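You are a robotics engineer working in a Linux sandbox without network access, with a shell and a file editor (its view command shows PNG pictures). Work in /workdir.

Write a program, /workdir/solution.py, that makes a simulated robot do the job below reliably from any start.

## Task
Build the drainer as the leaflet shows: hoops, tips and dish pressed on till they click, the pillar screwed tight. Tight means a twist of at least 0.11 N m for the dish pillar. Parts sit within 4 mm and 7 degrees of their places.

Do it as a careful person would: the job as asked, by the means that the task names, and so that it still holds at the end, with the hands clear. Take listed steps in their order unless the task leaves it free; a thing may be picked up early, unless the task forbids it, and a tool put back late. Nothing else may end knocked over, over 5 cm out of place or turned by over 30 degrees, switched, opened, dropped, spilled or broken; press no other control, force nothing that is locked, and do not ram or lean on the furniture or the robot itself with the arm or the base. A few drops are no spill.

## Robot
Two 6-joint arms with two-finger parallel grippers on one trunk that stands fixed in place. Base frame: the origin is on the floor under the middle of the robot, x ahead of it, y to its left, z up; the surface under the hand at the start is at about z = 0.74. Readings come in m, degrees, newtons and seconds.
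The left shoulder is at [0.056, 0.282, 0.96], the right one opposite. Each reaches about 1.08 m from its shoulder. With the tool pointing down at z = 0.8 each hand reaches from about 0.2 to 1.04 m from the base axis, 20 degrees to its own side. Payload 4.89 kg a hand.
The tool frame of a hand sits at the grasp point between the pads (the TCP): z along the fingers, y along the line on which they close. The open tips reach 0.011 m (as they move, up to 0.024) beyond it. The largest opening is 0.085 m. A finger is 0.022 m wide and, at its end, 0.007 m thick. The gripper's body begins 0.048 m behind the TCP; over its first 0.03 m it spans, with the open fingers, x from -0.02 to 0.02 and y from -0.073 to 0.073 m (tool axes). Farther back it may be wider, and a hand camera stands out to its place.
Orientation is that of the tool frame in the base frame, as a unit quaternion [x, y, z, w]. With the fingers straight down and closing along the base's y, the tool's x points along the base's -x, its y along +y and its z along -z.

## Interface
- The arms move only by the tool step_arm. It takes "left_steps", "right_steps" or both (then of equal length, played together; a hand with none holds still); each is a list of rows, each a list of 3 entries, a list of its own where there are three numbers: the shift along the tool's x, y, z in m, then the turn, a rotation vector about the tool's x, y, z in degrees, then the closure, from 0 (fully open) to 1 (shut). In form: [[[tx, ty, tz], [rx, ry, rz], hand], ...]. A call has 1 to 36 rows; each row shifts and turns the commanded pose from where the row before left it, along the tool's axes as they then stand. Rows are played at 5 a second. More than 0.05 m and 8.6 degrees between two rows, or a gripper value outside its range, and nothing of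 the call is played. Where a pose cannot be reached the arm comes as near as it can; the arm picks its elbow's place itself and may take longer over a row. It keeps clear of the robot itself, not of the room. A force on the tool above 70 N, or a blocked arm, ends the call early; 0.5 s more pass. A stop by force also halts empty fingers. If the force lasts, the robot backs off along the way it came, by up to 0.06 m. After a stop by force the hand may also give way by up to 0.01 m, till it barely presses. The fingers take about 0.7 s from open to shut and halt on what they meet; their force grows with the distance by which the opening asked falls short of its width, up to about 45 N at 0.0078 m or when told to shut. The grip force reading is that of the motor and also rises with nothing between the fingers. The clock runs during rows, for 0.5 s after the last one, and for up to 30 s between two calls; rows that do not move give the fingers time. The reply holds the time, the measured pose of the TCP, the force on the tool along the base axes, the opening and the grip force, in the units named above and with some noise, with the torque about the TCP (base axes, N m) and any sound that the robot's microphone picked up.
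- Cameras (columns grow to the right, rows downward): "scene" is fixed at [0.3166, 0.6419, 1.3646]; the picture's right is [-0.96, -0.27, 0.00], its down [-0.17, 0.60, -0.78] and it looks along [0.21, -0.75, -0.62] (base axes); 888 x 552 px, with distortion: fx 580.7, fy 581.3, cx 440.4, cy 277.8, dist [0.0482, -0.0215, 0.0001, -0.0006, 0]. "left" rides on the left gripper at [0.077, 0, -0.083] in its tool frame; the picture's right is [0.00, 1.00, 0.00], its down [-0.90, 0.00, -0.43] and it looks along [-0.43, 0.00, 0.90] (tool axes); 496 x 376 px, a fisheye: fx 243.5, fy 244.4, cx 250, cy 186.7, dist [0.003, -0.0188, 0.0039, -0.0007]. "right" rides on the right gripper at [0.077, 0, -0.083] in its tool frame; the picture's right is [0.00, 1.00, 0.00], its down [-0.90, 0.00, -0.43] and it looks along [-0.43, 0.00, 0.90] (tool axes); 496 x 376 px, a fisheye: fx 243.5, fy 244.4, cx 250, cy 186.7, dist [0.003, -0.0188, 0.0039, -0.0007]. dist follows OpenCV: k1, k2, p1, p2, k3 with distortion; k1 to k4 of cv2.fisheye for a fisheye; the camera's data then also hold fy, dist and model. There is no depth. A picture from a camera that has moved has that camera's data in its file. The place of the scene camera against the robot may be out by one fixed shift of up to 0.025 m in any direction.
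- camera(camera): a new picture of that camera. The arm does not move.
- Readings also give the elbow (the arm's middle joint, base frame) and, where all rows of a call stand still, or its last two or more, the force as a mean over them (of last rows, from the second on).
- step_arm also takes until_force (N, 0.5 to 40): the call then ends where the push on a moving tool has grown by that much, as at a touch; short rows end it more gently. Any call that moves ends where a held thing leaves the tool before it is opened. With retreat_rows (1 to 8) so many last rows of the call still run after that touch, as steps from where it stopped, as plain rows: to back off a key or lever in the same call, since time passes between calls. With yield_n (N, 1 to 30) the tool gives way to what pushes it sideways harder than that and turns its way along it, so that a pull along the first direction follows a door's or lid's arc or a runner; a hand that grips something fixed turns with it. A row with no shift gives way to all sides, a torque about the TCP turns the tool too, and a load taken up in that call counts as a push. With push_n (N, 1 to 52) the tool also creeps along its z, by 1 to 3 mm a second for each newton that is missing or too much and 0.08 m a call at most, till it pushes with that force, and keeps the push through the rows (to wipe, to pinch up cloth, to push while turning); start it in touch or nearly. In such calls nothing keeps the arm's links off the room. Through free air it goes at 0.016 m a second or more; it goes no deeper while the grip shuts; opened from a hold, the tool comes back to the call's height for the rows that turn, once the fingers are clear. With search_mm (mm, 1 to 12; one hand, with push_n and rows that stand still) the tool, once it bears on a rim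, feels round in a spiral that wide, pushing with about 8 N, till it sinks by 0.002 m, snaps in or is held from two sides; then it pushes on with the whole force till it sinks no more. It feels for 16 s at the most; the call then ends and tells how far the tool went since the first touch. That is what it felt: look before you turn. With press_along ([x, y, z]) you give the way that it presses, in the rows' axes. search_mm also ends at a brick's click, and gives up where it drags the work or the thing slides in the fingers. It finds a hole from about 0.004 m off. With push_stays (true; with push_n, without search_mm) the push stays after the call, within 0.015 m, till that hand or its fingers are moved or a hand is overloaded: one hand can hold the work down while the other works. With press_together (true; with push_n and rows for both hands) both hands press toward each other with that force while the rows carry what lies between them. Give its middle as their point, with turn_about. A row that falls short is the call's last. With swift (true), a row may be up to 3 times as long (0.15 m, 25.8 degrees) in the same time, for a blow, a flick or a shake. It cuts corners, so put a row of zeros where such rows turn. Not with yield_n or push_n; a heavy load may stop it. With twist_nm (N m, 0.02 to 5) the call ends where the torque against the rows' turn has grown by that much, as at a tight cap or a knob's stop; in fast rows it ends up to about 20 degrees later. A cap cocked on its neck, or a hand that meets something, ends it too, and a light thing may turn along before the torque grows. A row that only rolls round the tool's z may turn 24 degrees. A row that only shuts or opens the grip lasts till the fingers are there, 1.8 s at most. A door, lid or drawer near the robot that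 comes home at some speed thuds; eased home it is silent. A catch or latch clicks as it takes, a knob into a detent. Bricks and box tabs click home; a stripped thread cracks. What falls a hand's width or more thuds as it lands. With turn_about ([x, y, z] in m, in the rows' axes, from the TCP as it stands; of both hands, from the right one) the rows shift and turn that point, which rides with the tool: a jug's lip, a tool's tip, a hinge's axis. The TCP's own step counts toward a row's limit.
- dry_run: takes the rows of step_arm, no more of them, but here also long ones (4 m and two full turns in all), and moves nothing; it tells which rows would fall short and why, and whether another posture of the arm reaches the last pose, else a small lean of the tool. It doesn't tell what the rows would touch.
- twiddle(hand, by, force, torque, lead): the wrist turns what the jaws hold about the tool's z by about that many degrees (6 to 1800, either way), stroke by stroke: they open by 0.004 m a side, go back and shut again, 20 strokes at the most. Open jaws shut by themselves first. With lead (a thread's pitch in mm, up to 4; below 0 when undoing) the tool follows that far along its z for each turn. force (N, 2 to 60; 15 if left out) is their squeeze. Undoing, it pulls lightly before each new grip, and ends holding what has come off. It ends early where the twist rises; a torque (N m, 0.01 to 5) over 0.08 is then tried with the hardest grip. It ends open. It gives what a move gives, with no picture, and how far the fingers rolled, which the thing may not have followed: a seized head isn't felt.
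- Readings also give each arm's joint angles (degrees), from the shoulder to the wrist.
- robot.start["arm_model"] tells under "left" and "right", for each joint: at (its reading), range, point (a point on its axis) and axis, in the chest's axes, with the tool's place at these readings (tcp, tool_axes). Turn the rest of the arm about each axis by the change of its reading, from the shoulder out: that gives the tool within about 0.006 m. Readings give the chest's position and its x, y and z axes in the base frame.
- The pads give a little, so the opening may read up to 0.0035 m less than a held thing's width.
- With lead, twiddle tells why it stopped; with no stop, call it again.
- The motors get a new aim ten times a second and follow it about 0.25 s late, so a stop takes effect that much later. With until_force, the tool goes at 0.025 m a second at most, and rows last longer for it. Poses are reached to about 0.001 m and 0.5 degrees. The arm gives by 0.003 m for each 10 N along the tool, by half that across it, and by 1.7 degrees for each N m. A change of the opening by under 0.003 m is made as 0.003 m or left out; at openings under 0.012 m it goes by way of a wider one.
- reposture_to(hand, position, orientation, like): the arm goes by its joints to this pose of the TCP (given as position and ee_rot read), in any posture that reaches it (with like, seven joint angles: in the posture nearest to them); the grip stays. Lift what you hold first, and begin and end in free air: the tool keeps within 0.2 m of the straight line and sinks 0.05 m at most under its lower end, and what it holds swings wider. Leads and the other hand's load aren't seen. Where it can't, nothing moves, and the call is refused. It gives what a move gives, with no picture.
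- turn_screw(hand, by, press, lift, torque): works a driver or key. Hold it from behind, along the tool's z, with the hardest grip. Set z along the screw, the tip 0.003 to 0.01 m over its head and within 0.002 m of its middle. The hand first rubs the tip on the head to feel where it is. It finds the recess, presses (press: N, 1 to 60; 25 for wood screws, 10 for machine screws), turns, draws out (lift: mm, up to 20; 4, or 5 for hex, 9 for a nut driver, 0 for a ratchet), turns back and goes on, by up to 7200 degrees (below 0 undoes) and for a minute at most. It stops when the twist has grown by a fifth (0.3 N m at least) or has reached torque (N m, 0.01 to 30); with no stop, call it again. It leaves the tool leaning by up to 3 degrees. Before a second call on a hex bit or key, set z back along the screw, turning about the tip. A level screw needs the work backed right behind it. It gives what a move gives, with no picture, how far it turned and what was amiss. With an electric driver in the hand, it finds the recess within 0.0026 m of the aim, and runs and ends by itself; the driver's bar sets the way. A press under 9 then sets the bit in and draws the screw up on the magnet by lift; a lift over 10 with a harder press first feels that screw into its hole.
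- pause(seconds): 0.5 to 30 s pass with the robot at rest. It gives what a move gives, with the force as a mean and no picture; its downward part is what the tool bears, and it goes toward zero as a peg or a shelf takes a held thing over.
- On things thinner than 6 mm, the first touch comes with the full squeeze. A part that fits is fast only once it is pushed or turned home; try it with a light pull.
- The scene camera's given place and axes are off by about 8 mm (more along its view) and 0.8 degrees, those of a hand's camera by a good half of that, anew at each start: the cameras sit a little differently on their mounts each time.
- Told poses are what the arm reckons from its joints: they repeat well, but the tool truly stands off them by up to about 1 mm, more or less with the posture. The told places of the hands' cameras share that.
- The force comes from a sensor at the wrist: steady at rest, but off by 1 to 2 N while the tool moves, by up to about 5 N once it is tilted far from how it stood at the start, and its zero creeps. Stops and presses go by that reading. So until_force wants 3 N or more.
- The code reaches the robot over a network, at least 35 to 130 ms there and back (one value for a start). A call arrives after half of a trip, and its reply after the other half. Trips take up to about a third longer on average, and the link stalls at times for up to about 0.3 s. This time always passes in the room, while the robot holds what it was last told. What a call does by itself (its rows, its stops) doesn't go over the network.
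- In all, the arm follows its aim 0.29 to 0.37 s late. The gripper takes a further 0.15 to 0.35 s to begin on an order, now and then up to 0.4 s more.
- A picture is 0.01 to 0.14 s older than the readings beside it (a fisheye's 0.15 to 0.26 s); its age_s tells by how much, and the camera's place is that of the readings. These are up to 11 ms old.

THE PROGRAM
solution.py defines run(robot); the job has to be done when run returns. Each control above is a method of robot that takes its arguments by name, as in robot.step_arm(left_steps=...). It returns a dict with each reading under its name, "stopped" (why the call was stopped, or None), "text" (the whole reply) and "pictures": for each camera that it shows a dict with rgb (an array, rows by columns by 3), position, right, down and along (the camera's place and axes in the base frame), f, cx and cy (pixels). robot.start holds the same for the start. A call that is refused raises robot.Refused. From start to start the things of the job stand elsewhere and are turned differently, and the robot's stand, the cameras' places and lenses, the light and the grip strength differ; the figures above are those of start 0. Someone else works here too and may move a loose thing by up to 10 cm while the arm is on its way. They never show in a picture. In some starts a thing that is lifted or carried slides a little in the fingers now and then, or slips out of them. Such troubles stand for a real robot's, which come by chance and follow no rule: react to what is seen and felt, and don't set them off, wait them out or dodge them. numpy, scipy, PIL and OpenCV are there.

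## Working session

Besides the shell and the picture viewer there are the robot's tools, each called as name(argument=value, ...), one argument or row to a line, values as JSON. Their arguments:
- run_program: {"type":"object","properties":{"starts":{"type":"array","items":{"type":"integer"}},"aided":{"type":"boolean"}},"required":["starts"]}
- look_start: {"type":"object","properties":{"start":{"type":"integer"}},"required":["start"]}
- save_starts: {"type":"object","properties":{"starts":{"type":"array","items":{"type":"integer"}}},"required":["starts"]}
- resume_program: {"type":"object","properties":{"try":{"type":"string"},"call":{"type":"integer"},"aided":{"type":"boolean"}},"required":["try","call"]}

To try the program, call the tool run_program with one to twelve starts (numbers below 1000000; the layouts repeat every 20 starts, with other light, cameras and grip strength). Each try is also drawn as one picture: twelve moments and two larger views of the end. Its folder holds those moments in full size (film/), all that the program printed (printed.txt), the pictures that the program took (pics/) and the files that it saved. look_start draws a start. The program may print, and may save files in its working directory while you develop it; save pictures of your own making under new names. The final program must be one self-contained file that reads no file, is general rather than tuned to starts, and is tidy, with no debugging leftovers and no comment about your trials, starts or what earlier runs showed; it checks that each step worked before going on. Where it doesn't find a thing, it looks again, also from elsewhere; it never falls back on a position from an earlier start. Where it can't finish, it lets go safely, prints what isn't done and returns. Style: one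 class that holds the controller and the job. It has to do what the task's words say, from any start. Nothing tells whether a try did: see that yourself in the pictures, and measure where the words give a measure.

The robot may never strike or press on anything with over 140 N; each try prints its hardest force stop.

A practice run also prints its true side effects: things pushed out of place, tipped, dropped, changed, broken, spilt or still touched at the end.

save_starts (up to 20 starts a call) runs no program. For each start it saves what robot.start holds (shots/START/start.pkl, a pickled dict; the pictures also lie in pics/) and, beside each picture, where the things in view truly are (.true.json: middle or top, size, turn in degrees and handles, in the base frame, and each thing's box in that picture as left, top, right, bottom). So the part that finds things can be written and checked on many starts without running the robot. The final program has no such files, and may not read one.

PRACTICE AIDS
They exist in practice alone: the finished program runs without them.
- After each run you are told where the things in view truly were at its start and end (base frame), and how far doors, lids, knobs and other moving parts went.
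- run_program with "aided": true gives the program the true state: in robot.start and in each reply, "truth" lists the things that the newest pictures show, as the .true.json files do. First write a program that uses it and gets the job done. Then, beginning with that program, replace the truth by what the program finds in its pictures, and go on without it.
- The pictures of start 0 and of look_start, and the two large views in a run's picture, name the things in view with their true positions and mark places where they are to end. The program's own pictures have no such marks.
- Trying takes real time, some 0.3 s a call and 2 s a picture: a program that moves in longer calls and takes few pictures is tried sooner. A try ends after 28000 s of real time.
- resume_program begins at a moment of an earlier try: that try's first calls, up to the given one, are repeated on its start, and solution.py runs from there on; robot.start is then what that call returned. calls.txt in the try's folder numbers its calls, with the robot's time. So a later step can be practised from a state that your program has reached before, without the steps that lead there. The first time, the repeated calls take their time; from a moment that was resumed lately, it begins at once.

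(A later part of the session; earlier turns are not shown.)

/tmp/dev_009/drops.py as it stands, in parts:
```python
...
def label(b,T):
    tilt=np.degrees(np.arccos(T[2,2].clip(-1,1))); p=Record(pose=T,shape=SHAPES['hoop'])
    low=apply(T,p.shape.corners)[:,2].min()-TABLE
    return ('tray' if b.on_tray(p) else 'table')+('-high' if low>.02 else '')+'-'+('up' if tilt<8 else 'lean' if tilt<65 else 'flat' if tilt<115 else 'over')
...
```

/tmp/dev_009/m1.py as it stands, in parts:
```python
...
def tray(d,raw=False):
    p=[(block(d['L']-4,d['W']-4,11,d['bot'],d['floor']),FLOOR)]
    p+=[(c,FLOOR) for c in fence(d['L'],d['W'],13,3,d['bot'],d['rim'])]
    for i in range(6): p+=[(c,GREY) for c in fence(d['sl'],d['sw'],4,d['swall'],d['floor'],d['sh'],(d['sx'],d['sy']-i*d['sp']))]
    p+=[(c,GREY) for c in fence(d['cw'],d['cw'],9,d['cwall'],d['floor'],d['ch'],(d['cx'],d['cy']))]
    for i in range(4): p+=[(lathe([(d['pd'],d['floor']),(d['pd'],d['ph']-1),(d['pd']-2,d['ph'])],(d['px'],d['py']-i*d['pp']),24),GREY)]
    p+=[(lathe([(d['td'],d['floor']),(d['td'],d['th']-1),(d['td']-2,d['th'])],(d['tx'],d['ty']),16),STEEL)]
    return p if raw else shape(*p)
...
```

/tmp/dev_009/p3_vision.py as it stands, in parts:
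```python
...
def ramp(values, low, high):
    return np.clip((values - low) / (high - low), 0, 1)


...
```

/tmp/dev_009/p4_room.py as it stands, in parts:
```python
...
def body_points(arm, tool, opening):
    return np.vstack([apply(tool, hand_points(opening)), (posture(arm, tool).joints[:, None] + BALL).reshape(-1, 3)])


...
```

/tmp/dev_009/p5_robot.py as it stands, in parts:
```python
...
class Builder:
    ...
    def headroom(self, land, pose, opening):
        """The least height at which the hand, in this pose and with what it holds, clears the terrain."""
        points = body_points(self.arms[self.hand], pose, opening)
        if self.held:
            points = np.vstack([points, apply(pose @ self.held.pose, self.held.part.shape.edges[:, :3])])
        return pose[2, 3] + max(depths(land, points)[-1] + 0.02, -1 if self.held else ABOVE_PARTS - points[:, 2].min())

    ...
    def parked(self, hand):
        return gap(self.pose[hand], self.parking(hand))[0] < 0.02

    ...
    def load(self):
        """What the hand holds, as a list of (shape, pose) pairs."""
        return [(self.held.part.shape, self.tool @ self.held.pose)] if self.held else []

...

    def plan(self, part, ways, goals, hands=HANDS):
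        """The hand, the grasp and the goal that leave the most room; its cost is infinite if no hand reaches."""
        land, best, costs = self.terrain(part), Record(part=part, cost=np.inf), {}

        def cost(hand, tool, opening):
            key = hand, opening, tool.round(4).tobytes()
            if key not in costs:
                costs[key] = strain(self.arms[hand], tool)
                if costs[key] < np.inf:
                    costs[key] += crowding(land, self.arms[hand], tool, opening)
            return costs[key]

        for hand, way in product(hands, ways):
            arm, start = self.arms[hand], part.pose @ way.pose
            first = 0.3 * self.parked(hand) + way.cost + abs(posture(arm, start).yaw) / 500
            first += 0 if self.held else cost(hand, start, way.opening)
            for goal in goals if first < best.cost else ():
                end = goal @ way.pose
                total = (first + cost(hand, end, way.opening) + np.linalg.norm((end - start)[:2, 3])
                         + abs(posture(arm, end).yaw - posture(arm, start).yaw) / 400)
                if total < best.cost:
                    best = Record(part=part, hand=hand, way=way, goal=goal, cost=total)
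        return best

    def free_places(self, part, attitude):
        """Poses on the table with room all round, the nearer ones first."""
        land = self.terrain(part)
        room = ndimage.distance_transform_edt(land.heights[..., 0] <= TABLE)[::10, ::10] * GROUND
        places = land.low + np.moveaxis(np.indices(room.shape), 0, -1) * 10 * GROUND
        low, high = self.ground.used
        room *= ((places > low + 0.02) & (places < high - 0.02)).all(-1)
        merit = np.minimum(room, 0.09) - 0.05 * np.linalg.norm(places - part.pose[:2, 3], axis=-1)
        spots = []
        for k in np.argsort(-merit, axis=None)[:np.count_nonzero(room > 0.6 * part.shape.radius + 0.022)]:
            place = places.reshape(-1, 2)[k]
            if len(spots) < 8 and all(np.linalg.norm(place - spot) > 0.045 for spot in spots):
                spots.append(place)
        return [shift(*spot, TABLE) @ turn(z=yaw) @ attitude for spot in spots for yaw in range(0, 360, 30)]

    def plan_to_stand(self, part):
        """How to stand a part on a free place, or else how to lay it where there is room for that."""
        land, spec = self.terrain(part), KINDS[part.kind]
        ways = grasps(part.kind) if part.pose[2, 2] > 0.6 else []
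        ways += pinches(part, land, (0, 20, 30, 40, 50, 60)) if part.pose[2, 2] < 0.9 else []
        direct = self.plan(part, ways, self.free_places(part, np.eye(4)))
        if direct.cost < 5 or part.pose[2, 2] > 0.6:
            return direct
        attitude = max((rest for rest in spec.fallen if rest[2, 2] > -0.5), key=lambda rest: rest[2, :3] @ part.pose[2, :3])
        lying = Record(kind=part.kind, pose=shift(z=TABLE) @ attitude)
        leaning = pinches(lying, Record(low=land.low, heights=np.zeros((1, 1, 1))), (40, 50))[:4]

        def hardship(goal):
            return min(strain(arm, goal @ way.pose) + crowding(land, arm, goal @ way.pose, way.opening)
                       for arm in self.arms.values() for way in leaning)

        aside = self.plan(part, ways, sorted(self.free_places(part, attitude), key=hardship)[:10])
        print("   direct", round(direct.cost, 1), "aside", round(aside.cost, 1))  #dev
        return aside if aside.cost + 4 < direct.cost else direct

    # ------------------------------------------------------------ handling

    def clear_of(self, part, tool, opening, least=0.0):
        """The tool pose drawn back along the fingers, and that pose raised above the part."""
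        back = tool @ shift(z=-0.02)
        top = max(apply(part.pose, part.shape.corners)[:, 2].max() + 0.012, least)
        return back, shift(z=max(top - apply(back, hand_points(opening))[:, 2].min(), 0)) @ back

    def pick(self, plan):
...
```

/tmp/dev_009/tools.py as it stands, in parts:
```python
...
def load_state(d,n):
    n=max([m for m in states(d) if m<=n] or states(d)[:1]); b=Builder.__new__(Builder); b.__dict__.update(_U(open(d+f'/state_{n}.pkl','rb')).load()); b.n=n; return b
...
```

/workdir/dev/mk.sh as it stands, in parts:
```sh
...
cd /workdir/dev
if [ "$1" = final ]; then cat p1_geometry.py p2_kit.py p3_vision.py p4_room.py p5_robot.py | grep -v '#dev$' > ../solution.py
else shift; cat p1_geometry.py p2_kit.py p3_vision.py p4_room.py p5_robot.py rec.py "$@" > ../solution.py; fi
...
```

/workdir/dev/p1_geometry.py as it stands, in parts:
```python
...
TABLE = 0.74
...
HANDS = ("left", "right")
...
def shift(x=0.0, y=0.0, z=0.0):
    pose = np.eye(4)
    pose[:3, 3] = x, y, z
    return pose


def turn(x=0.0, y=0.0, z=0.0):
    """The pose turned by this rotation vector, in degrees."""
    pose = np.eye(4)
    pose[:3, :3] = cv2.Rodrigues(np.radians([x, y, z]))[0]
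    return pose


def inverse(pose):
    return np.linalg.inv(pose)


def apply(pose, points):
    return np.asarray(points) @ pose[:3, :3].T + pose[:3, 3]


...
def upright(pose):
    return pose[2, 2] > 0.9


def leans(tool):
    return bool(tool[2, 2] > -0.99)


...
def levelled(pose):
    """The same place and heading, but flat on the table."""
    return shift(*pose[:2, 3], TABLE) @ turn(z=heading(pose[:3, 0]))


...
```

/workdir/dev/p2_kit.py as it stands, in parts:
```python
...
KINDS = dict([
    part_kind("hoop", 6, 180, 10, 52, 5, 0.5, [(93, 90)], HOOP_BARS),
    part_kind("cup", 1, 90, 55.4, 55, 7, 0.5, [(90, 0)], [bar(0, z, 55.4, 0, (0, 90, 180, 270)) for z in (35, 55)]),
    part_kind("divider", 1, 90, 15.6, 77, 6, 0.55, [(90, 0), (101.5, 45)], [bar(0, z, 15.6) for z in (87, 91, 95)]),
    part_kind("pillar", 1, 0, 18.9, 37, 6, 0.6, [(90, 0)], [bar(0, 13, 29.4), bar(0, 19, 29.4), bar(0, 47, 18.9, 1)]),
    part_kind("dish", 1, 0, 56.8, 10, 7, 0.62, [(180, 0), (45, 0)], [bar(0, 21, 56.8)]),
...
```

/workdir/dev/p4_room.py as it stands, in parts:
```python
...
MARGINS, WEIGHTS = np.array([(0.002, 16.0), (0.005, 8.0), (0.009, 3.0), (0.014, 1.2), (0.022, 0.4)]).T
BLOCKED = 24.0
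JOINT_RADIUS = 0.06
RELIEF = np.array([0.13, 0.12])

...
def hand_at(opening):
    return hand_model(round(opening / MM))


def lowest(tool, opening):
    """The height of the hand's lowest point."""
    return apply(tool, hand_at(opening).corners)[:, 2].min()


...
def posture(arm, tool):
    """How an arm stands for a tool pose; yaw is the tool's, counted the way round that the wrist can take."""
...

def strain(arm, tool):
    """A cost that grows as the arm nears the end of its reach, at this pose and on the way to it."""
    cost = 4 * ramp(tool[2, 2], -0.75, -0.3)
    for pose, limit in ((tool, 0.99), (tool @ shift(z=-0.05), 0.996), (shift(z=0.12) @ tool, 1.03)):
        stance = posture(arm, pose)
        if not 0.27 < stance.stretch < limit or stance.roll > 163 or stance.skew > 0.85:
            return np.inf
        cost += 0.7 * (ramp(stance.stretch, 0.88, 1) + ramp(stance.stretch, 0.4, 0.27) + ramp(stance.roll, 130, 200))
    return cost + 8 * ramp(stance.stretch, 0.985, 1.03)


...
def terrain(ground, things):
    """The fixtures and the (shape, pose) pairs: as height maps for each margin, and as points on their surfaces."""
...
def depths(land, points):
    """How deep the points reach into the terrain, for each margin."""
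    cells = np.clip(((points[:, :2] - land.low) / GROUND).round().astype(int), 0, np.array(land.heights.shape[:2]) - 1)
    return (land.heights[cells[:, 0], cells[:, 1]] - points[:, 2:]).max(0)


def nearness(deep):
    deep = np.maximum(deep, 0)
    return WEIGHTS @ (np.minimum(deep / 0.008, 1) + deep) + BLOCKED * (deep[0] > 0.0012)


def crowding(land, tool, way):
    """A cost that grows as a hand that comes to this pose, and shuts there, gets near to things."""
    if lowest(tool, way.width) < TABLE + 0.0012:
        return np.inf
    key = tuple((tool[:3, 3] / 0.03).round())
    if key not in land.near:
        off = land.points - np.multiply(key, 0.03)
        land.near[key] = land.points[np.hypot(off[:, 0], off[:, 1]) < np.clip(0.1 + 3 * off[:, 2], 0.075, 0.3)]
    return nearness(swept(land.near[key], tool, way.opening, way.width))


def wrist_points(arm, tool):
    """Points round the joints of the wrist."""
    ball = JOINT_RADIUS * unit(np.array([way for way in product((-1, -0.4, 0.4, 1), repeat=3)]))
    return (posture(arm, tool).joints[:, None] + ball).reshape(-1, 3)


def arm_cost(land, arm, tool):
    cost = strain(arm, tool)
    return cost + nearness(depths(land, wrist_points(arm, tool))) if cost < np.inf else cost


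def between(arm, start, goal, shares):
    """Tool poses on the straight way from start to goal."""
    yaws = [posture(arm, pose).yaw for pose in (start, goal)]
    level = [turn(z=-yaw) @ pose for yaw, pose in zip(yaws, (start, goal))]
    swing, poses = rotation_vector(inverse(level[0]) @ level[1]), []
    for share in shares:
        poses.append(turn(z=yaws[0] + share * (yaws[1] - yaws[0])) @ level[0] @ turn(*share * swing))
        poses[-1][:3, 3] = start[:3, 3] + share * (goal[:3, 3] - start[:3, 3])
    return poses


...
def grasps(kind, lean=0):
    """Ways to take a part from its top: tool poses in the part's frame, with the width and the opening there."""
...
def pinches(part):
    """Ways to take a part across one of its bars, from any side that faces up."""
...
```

```bash
cd /workdir; cat dev/tools.py dev/drops.py dev/t8.py dev/show.py dev/calls.py; ls runs
```

```text
import os,pickle,sys,glob,json,time
from scipy.spatial import cKDTree
for _f in ('p1_geometry','p2_kit','p3_vision','p4_room','p5_robot'):
    try: exec(open(f'/workdir/dev/{_f}.py').read())
    except FileNotFoundError: pass
def nominal():
    T=shift(0.077,0,-0.083); a=np.radians(25.4)
    T[:3,:3]=np.array([[0,1,0],[-np.cos(a),0,-np.sin(a)],[-np.sin(a),0,np.cos(a)]]).T
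    return T
def overlay(lines,place,scale=4,pad=12,size=None,bare=False):
    out=[]
    for l in lines:
        px=place(l)
        if len(px)==0: continue
        lo=np.maximum(px.min(0)-pad,0).astype(int); hi=np.minimum(px.max(0)+pad,(495,375)).astype(int)
        im=np.clip(getattr(l.view,'rgb',l.view.image[...,:3]),0,255).astype(np.uint8)[lo[1]:hi[1],lo[0]:hi[0]]
        s=scale if size is None else size/max(im.shape[:2])
        im=cv2.resize(im,None,fx=s,fy=s,interpolation=cv2.INTER_CUBIC)
        ok=(np.abs(l.offset)<1.3)&(l.clear>.3) if hasattr(l,'offset') else np.ones(len(px),bool)
        if not bare:
          for p,o in zip(px,ok):
            q=((p-lo+.5)*s-.5)*16
            cv2.circle(im,tuple(int(a) for a in q),18,(0,255,0) if o else (255,0,0),-1,cv2.LINE_AA,4)
        out.append(im[::-1,::-1])
    return out
def sheet(ims,name,width=1500):
    rows=[];row=[];w=0
    for m in ims:
        if w+m.shape[1]>width and row: rows.append(row);row=[];w=0
        row.append(m);w+=m.shape[1]
    rows.append(row)
    W=max(sum(m.shape[1] for m in r) for r in rows)
    out=np.zeros((sum(max(m.shape[0] for m in r) for r in rows),W,3),np.uint8);y=0
    for r in rows:
        x=0
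        for m in r: out[y:y+m.shape[0],x:x+m.shape[1]]=m;x+=m.shape[1]
        y+=max(m.shape[0] for m in r)
    cv2.imwrite(name,out[:,:,::-1])
def load3():
    S=pickle.load(open('/workdir/runs/003_start0/shots.pkl','rb'))
    V=[]
    for s in S:
        v=make_view(s); v.tool=v.told@inverse(nominal()); v.rgb=s['rgb']; v.cam=s['cam']; V.append(v)
        if v.cam=='right': v.pose=v.told@mount_of([.00376,.00407,.0019,-.33,.35,.28])
    return V
def mount_of(x): return shift(*x[:3])@turn(*x[3:6])
def measure(build,dims,pose,views,posespread,dimspread=1.0,rounds=((8,5),(4,2.5),(2.5,2),(2,2)),cams=None,others=()):
    """fit dims (dict) + pose (+ camera mounts) ; points move with dims via nearest-solid corner interpolation"""
    keys=list(dims); pose=pose.copy()
    for reaches in rounds:
        body=build(dims)
        lines=[contour(v,body,pose,others) for v in views]
        lines=[l for l in lines if len(l.points)]
        # derivative of every edge point wrt each dim: barycentric on own solid's corner pair
        tree=cKDTree(body.edges[:,:3]); own=np.concatenate([[i]*len(s.edges) for i,s in enumerate(body.solids)])
        D=[]
        for k in keys:
            d2=dict(dims); d2[k]+=0.01
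            D.append([(np.asarray(p[0],float)*MM-s.corners)/0.01 for p,s in zip(build(d2,True),body.solids)])
        for l in lines:
            idx=tree.query(l.points)[1]; l.D=np.zeros((len(idx),3,len(keys)))
            for n,i in enumerate(idx):
                s=body.solids[own[i]]; e=body.edges[i]; rel=s.corners-e[:3]; t=rel@e[3:6]
                on=np.linalg.norm(rel-t[:,None]*e[3:6],axis=1)<1e-7
                a=np.flatnonzero(on&(t<=0)); b=np.flatnonzero(on&(t>0))
                if not len(a) or not len(b): continue
                a=a[0];b=b[0];w=-t[a]/(t[b]-t[a])
                for j in range(len(keys)): l.D[n,:,j]=D[j][own[i]][a]*(1-w)+D[j][own[i]][b]*w
        nk=len(keys); names=list(cams or {})
        def place(l,x):
            P=apply(nudged(pose,x[:6]),l.points+l.D@x[6:6+nk])+x[l.j:l.j+3]
            if cams:
                j=6+nk+6*names.index(l.view.cam)
                return project(l.view,P,l.view.told@mount_of(x[j:j+6]))
            return project(l.view,P)
        x0=np.r_[np.zeros(6+nk),*[cams[n] for n in names]]
        sp=np.r_[posespread,[dimspread]*nk,*[[.005]*3+[.5]*3 for n in names]]
        for n,l in enumerate(lines): l.j=len(x0)+3*n
        x0=np.r_[x0,np.zeros(3*len(lines))]; sp=np.r_[sp,[.0002]*3*len(lines)]
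        x,C=adjust(lines,place,x0,sp,reaches)
        ag=agreement(lines); off=np.concatenate([l.offset[(l.clear>.5)] for l in lines])
        show=lambda l,x=x,pose0=pose: project(l.view,apply(pose,l.points+l.D@x[6:6+nk])+x[l.j:l.j+3])
        pose=nudged(pose,x[:6])
        for j,k in enumerate(keys): dims[k]+=x[6+j]
        for j,n in enumerate(names):
            cams[n]=x[6+nk+6*j:12+nk+6*j]
            for v in views:
                if v.cam==n: v.pose=v.told@mount_of(cams[n])
    print('agree %.2f mad %.2f'%(ag,np.median(np.abs(off))),'pose',pose[:3,3].round(4),rotation_vector(pose).round(2),{k:round(float(v),2) for k,v in dims.items()})
    return pose,lines,show
def load_log(d):
    f=open(d+'/log.pkl','rb'); start=pickle.load(f); log=[]
    if isinstance(start,tuple): start,log=start
    else:
        try:
            while True: log.append(pickle.load(f))
        except EOFError: pass
    for n,k,r in log:
        if isinstance(r,dict):
            for p in r['pictures'].values(): p['rgb']=cv2.imdecode(p['rgb'],1)
    return start,log
def truth(i):
    d={}
    for c in ['scene','left','right']:
        for t in json.load(open(f'/workdir/shots/{i%20}/pics/000_{c}.true.json'))['things']: d[(t['name'],tuple(t['centre']))]=t
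    nm={'cup peg':'peg','chopstick cup':'cup','cup divider':'divider','plate hoop':'hoop','peg tip':'tip'}
    return [(nm[k[0]],np.array(k[1][:2]),t['yaw']+90) for k,t in d.items()]
def survey_views(i):
    start,log=load_log(f'/workdir/runs/004_start{i}'); V=[]
    for n,k,r in log:
        if n=='camera':
            p=r['pictures'][k['camera']]; v=make_view(p,Record(mount=np.eye(4),place=nominal(),neutral=0.),told_pose(p)@inverse(nominal()),FULLY_OPEN); v.rgb=p['rgb']; v.cam=v.hand=k['camera']; V.append(v)
    return V
def first_call(d):
    for l in open(d+'/log.txt' if os.path.exists(d+'/log.txt') else d+'/printed.txt'):
        if l.startswith('resumed'): return int(l.strip().split('_')[-1][:-4])
    return 0
class _U(pickle.Unpickler):
    def persistent_load(s, k): return TRAY if k == 'tray' else SHAPES[k]
def states(d): return sorted(int(p.split('_')[-1][:-4]) for p in glob.glob(d+'/state_*.pkl'))
def load_state(d,n):
    n=max([m for m in states(d) if m<=n] or states(d)[:1]); b=Builder.__new__(Builder); b.__dict__.update(_U(open(d+f'/state_{n}.pkl','rb')).load()); b.n=n; return b
def log_views(d,b,lo=0,hi=10**6):
    start,log=load_log(d); last=start; V=[]
    for n,(nm,k,r) in enumerate(log,1+first_call(d)):
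        if nm!='camera': last=r if 'time_s' in r else last; continue
        if not lo<=n<=hi or k['camera']=='scene': continue
        h=k['camera']; p=r['pictures'][h]; v=make_view(p,b.cameras[h],shift(*last[h+'_position']),last[h+'_gripper_width']); v.rgb=p['rgb']; v.hand=v.cam=h; v.n=n; V.append(v)
    return V
# own physics model: where does a hoop end up that slips out somewhere on a logged carry?
exec(open('/workdir/dev/tools.py').read())
import mujoco
def pq(T): q=Rotation.from_matrix(T[:3,:3]).as_quat(); return 'pos="%f %f %f" quat="%f %f %f %f"'%(*T[:3,3],q[3],*q[:3])
BODIES={'tray':TRAY,**SHAPES}
ASSETS=''.join('<mesh name="%s%d" vertex="%s"/>'%(k,i,' '.join('%.5f'%v for v in s.corners.ravel())) for k,b in BODIES.items() for i,s in enumerate(b.solids))
def geoms(k,wire=1500): return ''.join('<geom type="mesh" mesh="%s%d" density="%d"/>'%(k,i,wire if s.colour==WIRE else 1000) for i,s in enumerate(BODIES[k].solids))
def settle(b,part,pose,vel,spin,wire=1500,mu=.6):
    free=[p for p in b.parts if not p.site and p is not part and np.linalg.norm((p.pose-pose)[:2,3])<.16 and standing(p.pose)]
    fixed=[b.tray]+[p for p in b.parts if p.site]
    xml='<mujoco><option timestep="0.002" cone="elliptic"/><default><geom friction="%f .005 .0001" solref=".006 .8"/></default><asset>%s</asset><worldbody><geom type="plane" size="2 2 .1" pos="0 0 .74"/>'%(mu,ASSETS)
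    xml+='<body %s><freejoint/>%s</body>'%(pq(pose),geoms(part.kind,wire))
    xml+=''.join('<body %s><freejoint/>%s</body>'%(pq(p.pose),geoms(p.kind,wire)) for p in free)
    xml+=''.join('<body %s>%s</body>'%(pq(p.pose),geoms(p.kind)) for p in fixed)+'</worldbody></mujoco>'
    m=mujoco.MjModel.from_xml_string(xml); d=mujoco.MjData(m); d.qvel[:3]=vel; d.qvel[3:6]=spin
    mujoco.mj_step(m,d,800); out=[]
    for i,p in enumerate([part]+free):
        T=shift(*d.qpos[7*i:7*i+3]); T[:3,:3]=Rotation.from_quat(d.qpos[7*i+3:7*i+7][[1,2,3,0]]).as_matrix()
        if i==0 or gap(T,p.pose)[0]>.002: out.append(([q is p for q in b.parts].index(True),T))
    return out
def label(b,T):
    tilt=np.degrees(np.arccos(T[2,2].clip(-1,1))); p=Record(pose=T,shape=SHAPES['hoop'])
    low=apply(T,p.shape.corners)[:,2].min()-TABLE
    return ('tray' if b.on_tray(p) else 'table')+('-high' if low>.02 else '')+'-'+('up' if tilt<8 else 'lean' if tilt<65 else 'flat' if tilt<115 else 'over')
if __name__=='__main__':
    from collections import Counter
    rng=np.random.default_rng(0); cases=[]; C=Counter()
    for d in sorted(glob.glob('/workdir/runs/009_start*')):
        start,log=load_log(d)
        for blk in open(d+'/log.txt').read().split('== checkpoint ')[1:]:
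            if not blk.split('\n')[1].startswith('pick hoop') or 'Mishap' in blk: continue
            n=int(blk.split()[0]); b=load_state(d,n); c=[i for i in range(n+1,len(log)) if log[i][0]=='camera'][1]
            h=log[c][1]['camera']; r=log[c-1][2]; T=shift(*r[h+'_position']); T[:3,:3]=Rotation.from_quat(r[h+'_ee_rot']).as_matrix()
            part=min([p for p in b.parts if p.kind=='hoop' and not p.site],key=lambda p:np.linalg.norm((p.pose-T)[:2,3])); G=inverse(T)@part.pose
            P=[T]
            for t,w,_ in log[c+1][1][h+'_steps']: P.append(P[-1]@shift(*t)@turn(*w))
            for k in rng.uniform(2,len(P)-1.01,5):
                A,B=P[int(k)],P[int(k)+1]; rv=rotation_vector(inverse(A)@B); pose=shift(*(B-A)[:3,3]*(k%1))@A@turn(*rv*(k%1))@G
                res=settle(b,part,pose,(B-A)[:3,3]*5*rng.uniform(.6,1)+rng.normal(size=3)*.01,np.radians(rv*5)*[1,1,-1]+rng.normal(size=3)*.3,rng.choice([1500,7800]))
                cases.append((d,n,res)); C[label(b,res[0][1])+'+others'*(len(res)>1)]+=1
    print(sorted(C.items(),key=lambda x:-x[1])); pickle.dump(cases,open('/workdir/dev/drops.pkl','wb'))
# offline dry test of the planner on surveyed layouts
__name__='x'
exec(open('/workdir/dev/t3.py').read())
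P=pickle.load(open('/workdir/dev/parts4.pkl','rb'))
for i in map(int,[a for a in sys.argv[1:] if a!='-a']):
    st=pickle.load(open(f'/workdir/shots/{i}/start.pkl','rb')); b=Builder(Record(start=st))
    V,T=calviews(i); S=[V[k] for k in (0,1,2,3,4,7,10,11,12,13,14,17)]; b.tray.pose=T; x,y=T[:2,3]
    b.parts=[Record(kind=p.kind,shape=SHAPES[p.kind],pose=p.pose,site=None,sure=False) for p in P[i]]
    low=np.array([x-.27,y-.55]); b.ground=Record(low=low-CELL,heights=fixtures(S,low,(x+.42,y+.65),b.things()))
    pl=np.array([p.pose[:2,3] for p in b.parts]); b.ground.used=pl.min(0),pl.max(0)
    out=[]; t=time.time()
    def pick(plan): b.cur=plan; T=plan.part.pose@plan.way.pose; out.append('%s:%s%d>%d(%.1f)'%(plan.part.kind,plan.hand[0],yaw_of(T),yaw_of(plan.goal@plan.way.pose),plan.cost)+('L%d w%.0f/%.0f'%(np.degrees(np.arccos(-T[2,2].clip(-1,1))),plan.way.width*1e3,plan.way.opening*1e3) if not standing(plan.part.pose) else ''))
    def set_down(g): b.cur.part.pose=g; out.append(str(g[:2,3].round(2))+'U'*int(upright(g)))
    def bring(site,goal): b.cur.part.pose=goal
    b.pick,b.set_down,b.bring=pick,set_down,bring; b.fasten=lambda s:0; b.checkpoint=lambda:0; b.use=lambda h:0; b.look=lambda:V[0]; b.track_tray=lambda v:0
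    _p=print; print=lambda *a,**k: _p(*a) if 'direct' in a[0] else 0
    while not all(s.part for s in b.sites) and len(out)<40: b.next_step()
    print=_p; print(i,round(time.time()-t,1),' '.join(out[8:] if '-a' not in sys.argv else out))
# show.py rundir call[:x0,y0,x1,y1] ... -> v/s.png  (pictures of the given calls, turned upright)
exec(open('/workdir/dev/tools.py').read())
ims=[]
for a in sys.argv[1:]:
    if a.startswith('runs'): start,log=load_log('/workdir/'+a); first=first_call('/workdir/'+a); continue
    n,_,box=a.partition(':'); n=int(n)-first
    while log[n-1][0]!='camera': n-=1
    im=list(log[n-1][2]['pictures'].values())[0]['rgb'][::-1,::-1]
    if box:
        x0,y0,x1,y1=map(int,box.split(',')); im=cv2.resize(im[y0:y1,x0:x1],None,fx=372/(y1-y0),fy=372/(y1-y0),interpolation=cv2.INTER_CUBIC)
    im=im.copy(); cv2.putText(im,str(n+first),(4,20),0,.6,(255,255,0),2); ims.append(im)
sheet(ims,'/workdir/v/s.png',1500)
exec(open('/workdir/dev/tools.py').read())
np.set_printoptions(suppress=True,linewidth=200)
d='/workdir/'+sys.argv[1]; start,log=load_log(d); a,b=map(int,sys.argv[2:4]); first=first_call(d)
def tool(r,h):
    T=shift(*r[h+'_position']); T[:3,:3]=Rotation.from_quat(r[h+'_ee_rot']).as_matrix(); return T
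last=start
for n,(nm,k,r) in enumerate(log,1+first):
    if nm=='camera': 
        if a<=n<=b: print(n,'cam')
        continue
    if a<=n<=b:
        h=k.get('hand') or ('left' if 'left_steps' in k else 'right'); A=tool(last,h); M=A.copy(); c=0
        for t,w,c in k.get(h+'_steps',[]): M=M@shift(*t)@turn(*w)
        T=tool(r,h)
        print(n,h[0],len(k.get(h+'_steps',[])),{x:y for x,y in k.items() if 'steps' not in x},'dt %.1f'%(r['time_s']-last['time_s']),'cmd',((M-A)[:3,3]*1e3).round(1),'got',((T-A)[:3,3]*1e3).round(1),rotation_vector(T@inverse(M)).round(1),'F',r[h+'_force'],'T',r[h+'_wrist_torque'],'w %.1f'%(r[h+'_gripper_width']*1e3),r[h+'_grip_force'],(r['stopped'] or '')[15:50])
    last=r
002_start0
003_start0
004_start1
004_start10
004_start13
004_start18
004_start3
004_start4
004_start7
004_start8
005_start1
005_start13
005_start3
005_start7
006_start20
006_start22
006_start24
006_start25
006_start26
006_start29
006_start30
006_start38
007_start1
007_start3
008_start2
008_start5
008_start6
008_start9
009_start1
009_start10
009_start11
009_start12
009_start14
009_start15
009_start16
009_start17
009_start19
009_start3
009_start4
009_start8
```

```bash
cd /workdir; ls runs/009_start4 | head -30; cat runs/009_start4/log.txt | cut -c1-200 | head -90; python dev/show.py runs/009_start4 86 88 90 92 94
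```

```text
calls.txt
film
film.png
log.pkl
log.txt
pics
printed.txt
solution.py
state_110.pkl
state_124.pkl
state_136.pkl
state_148.pkl
state_168.pkl
state_182.pkl
state_195.pkl
state_208.pkl
state_222.pkl
state_236.pkl
state_252.pkl
state_274.pkl
state_290.pkl
state_306.pkl
state_46.pkl
state_60.pkl
state_75.pkl
state_83.pkl
state_94.pkl
tray (array([ 0.639, -0.068,  0.743]), np.float64(0.67))
calibrated right [ 1.9 -6.5  0.8] [ 0.6395 -0.0687  0.74  ] 0.84
calibrated left [ 0.9 -2.5  6.2] [ 0.6398 -0.069   0.74  ] 0.79
  part divider [ 0.473 -0.372  0.74 ] 0.97 tilt 0
  part dish [ 0.449 -0.223  0.74 ] 0.95 tilt 0
  part peg [ 0.743 -0.255  0.74 ] 0.94 tilt 0
  part tip [0.64  0.107 0.74 ] 0.92 tilt 0
  part tip [ 0.441 -0.07   0.74 ] 0.92 tilt 0
  part tip [ 0.429 -0.132  0.74 ] 0.88 tilt 0
  part hoop [0.508 0.127 0.74 ] 0.88 tilt 0
  part tip [ 0.481 -0.303  0.74 ] 0.88 tilt 0
  part hoop [0.641 0.19  0.74 ] 0.87 tilt 0
  part peg [ 0.539 -0.365  0.74 ] 0.87 tilt 0
  part hoop [0.462 0.173 0.74 ] 0.86 tilt 0
  part hoop [0.59  0.205 0.74 ] 0.83 tilt 0
  part hoop [0.765 0.223 0.74 ] 0.83 tilt 0
  part peg [ 0.746 -0.355  0.74 ] 0.82 tilt 0
  part hoop [0.687 0.186 0.74 ] 0.81 tilt 0
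  part peg [ 0.687 -0.325  0.74 ] 0.79 tilt 0
  part pillar [ 0.507 -0.167  0.754] 0.92 tilt 91
  part cup [ 0.578 -0.28   0.74 ] 0.7 tilt 0
== checkpoint 46
pick hoop left [0.765 0.223 0.74 ] yaw 113 to 0 lean 0 cost 1.0 t 84.7
   confirm hoop 0.95 284 [-0.2 -0.4  0. ]
   held 0.9 206 [-0.7  0.3  0.2  0.  -0.1 -0.3] 0.0099
   tray 0.85 4144 [-0.17  0.29 -0.59 -0.08  0.02  0.08]
   height [0.5 0.3 0.9] [0.3, 0.4, 0.5] False
      #57 step_arm {'until_force': 24} 114.7 ['heard: snap']
   pushed True [-1.0, 0.8, 1.2]
   tray 0.83 4047 [ 0.35 -0.07 -0.75 -0.06  0.02  0.05]
   seated 0.92 170 [-0.07  0.01 -0.74 -0.03 -0.05 -0.08]
== checkpoint 60
pick hoop left [0.59  0.205 0.74 ] yaw -81 to 0 lean 0 cost 5.7 t 117.4
   confirm hoop 0.95 283 [1.4 0.4 0. ]
   held 0.9 224 [-0.9  0.2  0.   0.2 -0.1 -0.9] 0.0099
   SLID [ 0.01548116 -0.02886804  4.49988077]
   tray 0.81 3889 [-0.31  0.12 -0.51 -0.05  0.01 -0.04]
   height [-0.3 -0.1  0.6] [0.0, -0.4, 0.5] False
      #72 step_arm {'until_force': 24} 138.0 ['heard: snap']
   pushed True [0.6, 1.2, 1.1]
   tray 0.8 3852 [ 0.19 -0.17 -0.7  -0.05  0.05  0.  ]
   seated 0.92 171 [-0.04  0.04 -1.01 -0.05  0.01 -0.41]
== checkpoint 75
pick hoop left [0.641 0.19  0.74 ] yaw -86 to 0 lean 0 cost 5.7 t 140.7
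   confirm hoop 0.95 281 [1.  0.1 0. ]
   held 0.9 219 [-0.6  0.4  0.   0.2 -0.1 -0.4] 0.0099
      #83 step_arm {} 156.1 ['stopped in row 22 (left hand): the held thing left the tool; the commanded pose is now the']
Mishap: the hoop slipped out of the fingers
== checkpoint 83
search [ 0.667 -0.047] {'hoop': 1}
   tray 0.75 15192 [ 0.01 -0.38  0.06  0.21  0.02 -0.02]
   confirm tip 0.94 228 [ 0.5 -0.   0. ]
SKIP not to be found: hoop
== checkpoint 94
pick cup right [ 0.578 -0.28   0.74 ] yaw -58 to -90 lean 0 cost 0.7 t 173.7
   move off 4.59 0.36
   confirm cup 0.83 656 [-1.   1.4  0. ]
   held 0.87 641 [-0.9  0.4  0.5  0.2 -0.7  0.1] 0.056
   tray 0.63 1595 [-0.81  1.21 -0.13 -0.08 -0.08  0.58]
   height [ 0.  -0.4  9.4] [1.1, 0.9, -1.2] False
   height [ 0.  -0.1 -0.4] [1.1, 1.0, 0.1] False
   tray 0.65 1677 [-0.13 -0.53 -0.27 -0.06 -0.24 -0.28]
   seated 0.84 597 [ 0.44  0.41 -1.13 -0.38  0.24  0.05]
== checkpoint 110
pick divider right [ 0.473 -0.372  0.74 ] yaw 5 to 31 lean 0 cost 7.0 t 204.9
   confirm divider 0.95 299 [-0.9  0.7  0. ]
   held 0.94 226 [-0.4  0.1  0.5  0.2 -0.2  0.3] 0.0157
   tray 0.78 2447 [ 0.46 -0.25  0.09 -0.11 -0.03 -0.03]
   host 0.67 179 [-0.73 -0.45  0.    0.    0.    0.28]
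   height [0.  0.3 0.3] [-0.4, 1.0, 0.6] False
   tray 0.73 2520 [-0.09  0.26 -0.44  0.01 -0.04 -0.03]
   seated 0.72 97 [-0.13 -0.03  0.31  0.05 -0.18  0.  ]
== checkpoint 124
   direct 12.6 aside 8.4
pick pillar right [ 0.507 -0.167  0.754] yaw 86 to 90 lean 0 cost 8.4 t 228.8
   confirm pillar 0.93 208 [-0.6 -1.1  0.2]
   held 0.88 215 [ 0.2 -0.5  0.8 -0.   0.2 -0.4] 0.0176
== checkpoint 136
pick pillar right [ 0.607 -0.335  0.755] yaw 90 to -60 lean 50 cost 2.4 t 250.6
   confirm pillar 0.93 196 [-0.5 -0.3  0.2]
   held 0.82 218 [-0.5 -0.2  1.1  0.   0.2 -0.3] 0.028
== checkpoint 148
pick pillar right [ 0.607 -0.302  0.74 ] yaw 0 to 0 lean 0 cost 0.1 t 275.7
   confirm pillar 0.91 157 [-0.6  0.   0. ]
   held 0.65 129 [-0.8  0.4  0.3 -0.  -0.1  0. ] 0.0179
   tray 0.8 1981 [-0.29  0.43 -0.35  0.08 -0.03 -0.06]
   height [0.  0.4 5.5] [0.6, 0.2, 1.8] False
      #160 twiddle {'hand': 'right', 'by': 1200, 'force': 25, 'torque': 0.16, 'lead': 1.6} 358.9 ['fingers rolled: 1040.0', 'strokes: 7']
      #161 twiddle {'hand': 'right', 'by': 1200, 'force': 25, 'torque': 0.16, 'lead': 1.6} 381.8 ['fingers rolled: 28.0', 'strokes: 2', 'stopped: the twist at the wrist rose to the torque asked for']
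   touched pillar 65.5
```

View /workdir/v/s.png

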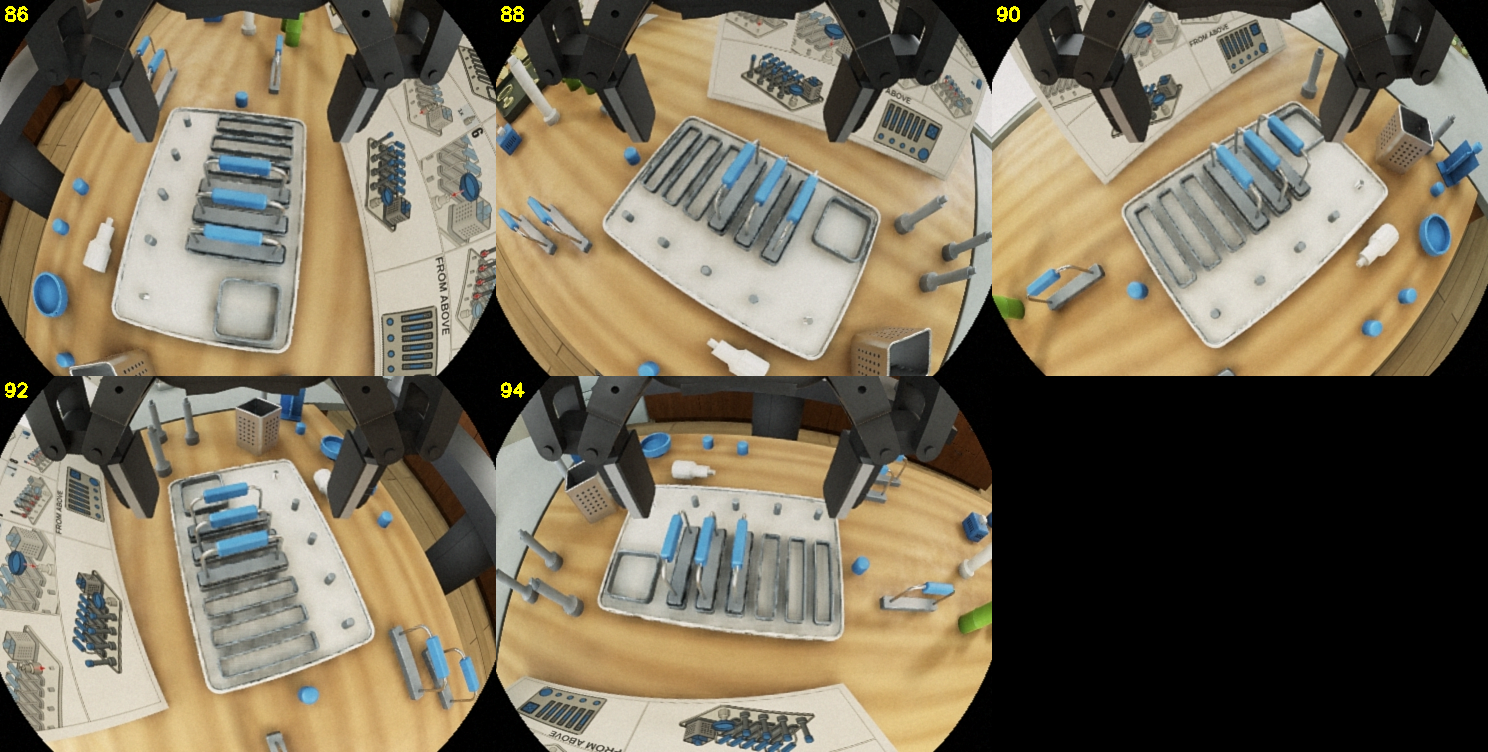

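```bash
cd /workdir/dev; python - <<'EOF'
import re
s=open('p5_robot.py').read()
def sub(a,b,n=1):
    global s
    assert s.count(a)>=1,a
    s=s.replace(a,b) if n==0 else s.replace(a,b,n)
sub('''        points = body_points(self.arms[self.hand], pose, opening)
''','''        points = np.vstack([apply(pose, hand_at(opening).points), wrist_points(self.arms[self.hand], pose)])
''')
a=s.index('    def plan(self, part, ways'); b=s.index('    def free_places')
s=s[:a]+'''    def plan(self, part, ways, goals, hands=HANDS):
        """The hand, the grasp and the goal that leave the most room; its cost is infinite if no hand reaches."""
        land, best, starts, known = self.terrain(part), Record(part=part, cost=np.inf), [], {}
        for way in ways if goals else ():
            tool, put = part.pose @ way.pose, goals[0] @ way.pose
            if put[2, 2] < -0.3 and lowest(put, way.width) > TABLE + FINGER_GAP:
                cost = way.cost + slant(put) + (0 if self.held else crowding(land, tool, way))
                starts += [(cost + arm_cost(land, self.arms[hand], tool) + 0.3 * self.parked(hand)
                            + abs(posture(self.arms[hand], tool).yaw) / 500, hand, way)
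                           for hand in hands if cost < np.inf]
        for first, hand, way in sorted(starts, key=lambda start: start[0])[:48]:
            arm, start = self.arms[hand], part.pose @ way.pose
            for goal in goals if first < best.cost else ():
                end = goal @ way.pose
                key = hand, way.opening, end.round(4).tobytes()
                if key not in known:
                    known[key] = putting(land, arm, end, way) - slant(end), posture(arm, end).yaw
                total = (first + known[key][0] + np.linalg.norm((end - start)[:2, 3])
                         + abs(known[key][1] - posture(arm, start).yaw) / 400)
                if total < best.cost:
                    best = Record(part=part, hand=hand, way=way, goal=goal, cost=total)
        return best

'''+s[b:]
a=s.index('    def plan_to_stand'); b=s.index('    # ------------------------------------------------------------ handling')
s=s[:a]+'''    def plan_to_stand(self, part):
        """How to stand a part on a free place, or else how to lay it where there is room for that."""
        land, spec, ways = self.terrain(part), KINDS[part.kind], pinches(part)
        if part.pose[2, 2] > 0.5:
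            ways += [way for lean in (0, -25, 25) for way in grasps(part.kind, lean)]
        direct = self.plan(part, ways, self.free_places(part, np.eye(4)))
        if direct.cost < 5:
            return direct
        attitude = max((rest @ turn(z=roll) for rest in spec.fallen if rest[2, 2] > -0.5
                        for roll in range(0, 360, spec.symmetry or 10)), key=lambda rest: rest[2, :3] @ part.pose[2, :3])
        lying = Record(kind=part.kind, shape=part.shape, pose=shift(z=TABLE) @ attitude)
        leaning = [way for way in pinches(lying) if lowest(lying.pose @ way.pose, way.width) > TABLE + FINGER_GAP
                   and lowest(way.pose, way.width) > FINGER_GAP]
        leaning = sorted(leaning, key=lambda way: way.cost + slant(way.pose) + slant(attitude @ way.pose))[:6]

        def hardship(goal):
            return min(way.cost + slant(way.pose) + putting(land, arm, goal @ way.pose, way)
                       for arm in self.arms.values() for way in leaning)

        aside = self.plan(part, ways, sorted(self.free_places(part, attitude), key=hardship)[:16])
        print("   direct", round(direct.cost, 1), "aside", round(aside.cost, 1), aside.cost < np.inf and round(hardship(aside.goal), 1))  #dev
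        return aside if aside.cost < np.inf and aside.cost + hardship(aside.goal) + 1 < direct.cost else direct

'''+s[b:]
open('p5_robot.py','w').write(s)

s=open('p4_room.py').read()
sub('''BLOCKED = 24.0
''','''BLOCKED = 24.0
FINGER_GAP = 0.0012
''')
sub('''def strain(arm, tool):
    """A cost that grows as the arm nears the end of its reach, at this pose and on the way to it."""
    cost = 4 * ramp(tool[2, 2], -0.75, -0.3)
''','''def slant(tool):
    """A cost for a hand that leans far."""
    return 4 * min(max(tool[2, 2] + 0.75, 0) / 0.45, 2)


def strain(arm, tool):
    """A cost that grows as the arm nears the end of its reach, at this pose and on the way to it."""
    cost = slant(tool)
''')
sub('TABLE + 0.0012:','TABLE + FINGER_GAP:')
sub('''def between(arm''','''def putting(land, arm, tool, way):
    """The cost of a hand that comes straight down to this pose and leaves it along its fingers."""
    cost = arm_cost(land, arm, tool)
    if cost == np.inf:
        return cost
    down = nearness(depths(land, apply(tool, hand_at(way.width).points))) if leans(tool) else 0
    return cost + max(crowding(land, tool, way), down)


def between(arm''')
open('p4_room.py','w').write(s)
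EOF
cat > t17.py <<'EOF'
# offline coverage of recovery plans on simulated drops
exec(open('/workdir/dev/drops.py').read().split("if __name__")[0])
from collections import Counter
cases=pickle.load(open('/workdir/dev/drops.pkl','rb'))
_p=print
def desc(p):
    if p.cost==np.inf: return 'inf'
    T=p.part.pose@p.way.pose; G=p.goal@p.way.pose
    return '%s %.1f %s w%.0f/%.0f L%d>%d wc%.1f'%(p.hand[0],p.cost,'U' if upright(p.goal) else 'lay',p.way.width*1e3,p.way.opening*1e3,np.degrees(np.arccos(-T[2,2].clip(-1,1))),np.degrees(np.arccos(-G[2,2].clip(-1,1))),p.way.cost)
def case(i):
    d,n,res=cases[i]; b=load_state(d,n)
    for k,T in res: b.parts[k].pose=levelled(T) if T[2,2]>.999 and abs(T[2,3]-TABLE)<.002 else T
    return b,b.parts[res[0][0]]
if __name__=='__main__':
  print=lambda *a,**k:0
  for i in eval(sys.argv[1]):
    b,part=case(i); lab=label(b,part.pose); t=time.time(); out=[]
    if lab=='table-up': continue
    for k in range(3):
        p=b.plan_to_stand(part); out.append(desc(p))
        if p.cost==np.inf or upright(p.goal): break
        part.pose=p.goal
    _p(i,lab,'%.0fs'%(time.time()-t),' | '.join(out),flush=True)
EOF
cd ..; time python dev/t17.py "range(0,325,13)"
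```

```text
0 tray-up 6s l 0.3 U w10/20 L0>0 wc0.0
13 tray-flat 5s l 20.9 U w4/16 L37>59 wc8.4
26 table-flat 2s l 7.0 U w4/16 L48>45 wc5.3
39 tray-lean 2s l 2.7 U w4/16 L8>29 wc2.3
52 tray-flat 4s l 5.6 lay w4/16 L3>12 wc5.3 | l 6.8 U w4/16 L47>45 wc5.3
65 tray-flat 4s l 11.8 lay w11/23 L60>60 wc6.6 | l 6.8 U w4/16 L47>45 wc5.3
78 table-flat 4s l 5.5 lay w4/16 L22>12 wc5.3 | l 6.5 U w4/16 L47>45 wc5.3
104 tray-up 3s l 2.9 U w4/16 L30>30 wc2.4
117 tray-up 2s l 0.3 U w10/20 L0>0 wc0.0
130 tray-up 3s l 2.6 U w4/16 L29>29 wc2.3
156 table-flat 2s r 6.8 U w4/16 L48>45 wc5.3
169 tray-flat 2s l 10.2 U w4/16 L51>45 wc3.6
182 tray-lean 1s l 0.2 U w10/20 L38>0 wc0.0
195 table-flat 2s l 5.8 U w4/16 L38>45 wc3.6
208 table-flat 4s r 5.4 lay w4/16 L26>27 wc5.3 | r 6.4 U w4/16 L47>45 wc5.3
221 table-flat 4s l 5.7 lay w4/16 L11>12 wc5.3 | l 6.9 U w4/16 L47>45 wc5.3
234 tray-flat 2s l 14.1 U w4/16 L39>59 wc6.3
247 table-flat 2s l 10.8 U w4/16 L33>59 wc5.3
260 table-flat 2s r 8.0 U w4/16 L48>45 wc5.3
273 table-flat 2s l 9.4 U w4/16 L33>59 wc5.3
286 tray-up 2s l 0.3 U w10/20 L2>0 wc0.0
299 tray-flat 2s r 11.8 U w4/16 L45>45 wc5.3
312 tray-flat 4s r 6.7 lay w4/16 L57>57 wc2.3 | l 6.7 U w4/16 L47>45 wc5.3
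real	1m9.209s
user	1m9.014s
sys	0m0.208s
```

```bash
cd /workdir; (OMP_NUM_THREADS=1 python dev/t17.py "range(0,325,2)" > /tmp/cov_a.txt 2>&1 &) ; OMP_NUM_THREADS=1 python dev/t17.py "range(1,325,2)" > /tmp/cov_b.txt 2>&1; sleep 20; cat /tmp/cov_a.txt /tmp/cov_b.txt | awk '{c=($4=="inf")?999:$5; k=$2" "(c>=24?"blocked":c>=16?"tight":"ok"); n[k]++} END{for(k in n) print k,n[k]}' | sort; cat /tmp/cov_a.txt /tmp/cov_b.txt | awk '$4=="inf" || $5>=20 || /\| inf/' | sort -n
```

```text
table-flat ok 62
table-lean ok 4
tray-flat blocked 1
tray-flat ok 79
tray-flat tight 12
tray-lean ok 26
tray-up blocked 1
tray-up ok 89
13 tray-flat 3s l 20.9 U w4/16 L37>59 wc8.4
93 tray-up 1s inf
165 tray-flat 2s l 21.7 U w4/16 L52>45 wc8.4
168 tray-flat 2s l 22.1 U w4/16 L52>45 wc8.4
179 tray-flat 1s inf
200 tray-flat 2s r 20.6 U w4/16 L37>59 wc8.4
257 tray-flat 2s l 21.5 U w4/16 L37>59 wc8.4
306 tray-flat 2s l 21.0 U w4/16 L37>60 wc8.4
```

```bash
cd /workdir; cat > /tmp/q.py <<'EOF'
__name__='x'
exec(open('/workdir/dev/t17.py').read())
np.set_printoptions(suppress=True,precision=3)
for i in (93,179):
    b,part=case(i); print(i,(inverse(b.tray.pose)@part.pose)[:3],len(b.free_places(part,np.eye(4))),len(pinches(part)),part.pose[:3,3])
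    land=b.terrain(part)
    print(sorted((round(w.cost+crowding(land,part.pose@w.pose,w),1),round(min(arm_cost(land,a,part.pose@w.pose) for a in b.arms.values()),1)) for w in pinches(part))[:5])
EOF
python /tmp/q.py
```

```text
93 [[ 0.763 -0.647  0.     0.038]
 [ 0.647  0.763 -0.002  0.112]
 [ 0.001  0.001  1.     0.013]] 0 2082 [0.628 0.192 0.753]
[(np.float64(0.3), np.float64(0.0)), (np.float64(0.3), np.float64(0.0)), (np.float64(0.3), np.float64(0.0)), (np.float64(0.3), np.float64(0.0)), (np.float64(0.3), np.float64(0.0))]
179 [[ 0.994 -0.048 -0.094 -0.06 ]
 [-0.09   0.09  -0.992  0.167]
 [ 0.056  0.995  0.085  0.011]] 0 1815 [0.58  0.149 0.751]
[(np.float64(2.3), np.float64(1.6)), (np.float64(2.3), np.float64(1.7)), (np.float64(2.3), np.float64(1.7)), (np.float64(2.6), np.float64(1.6)), (np.float64(2.6), np.float64(1.6))]
```

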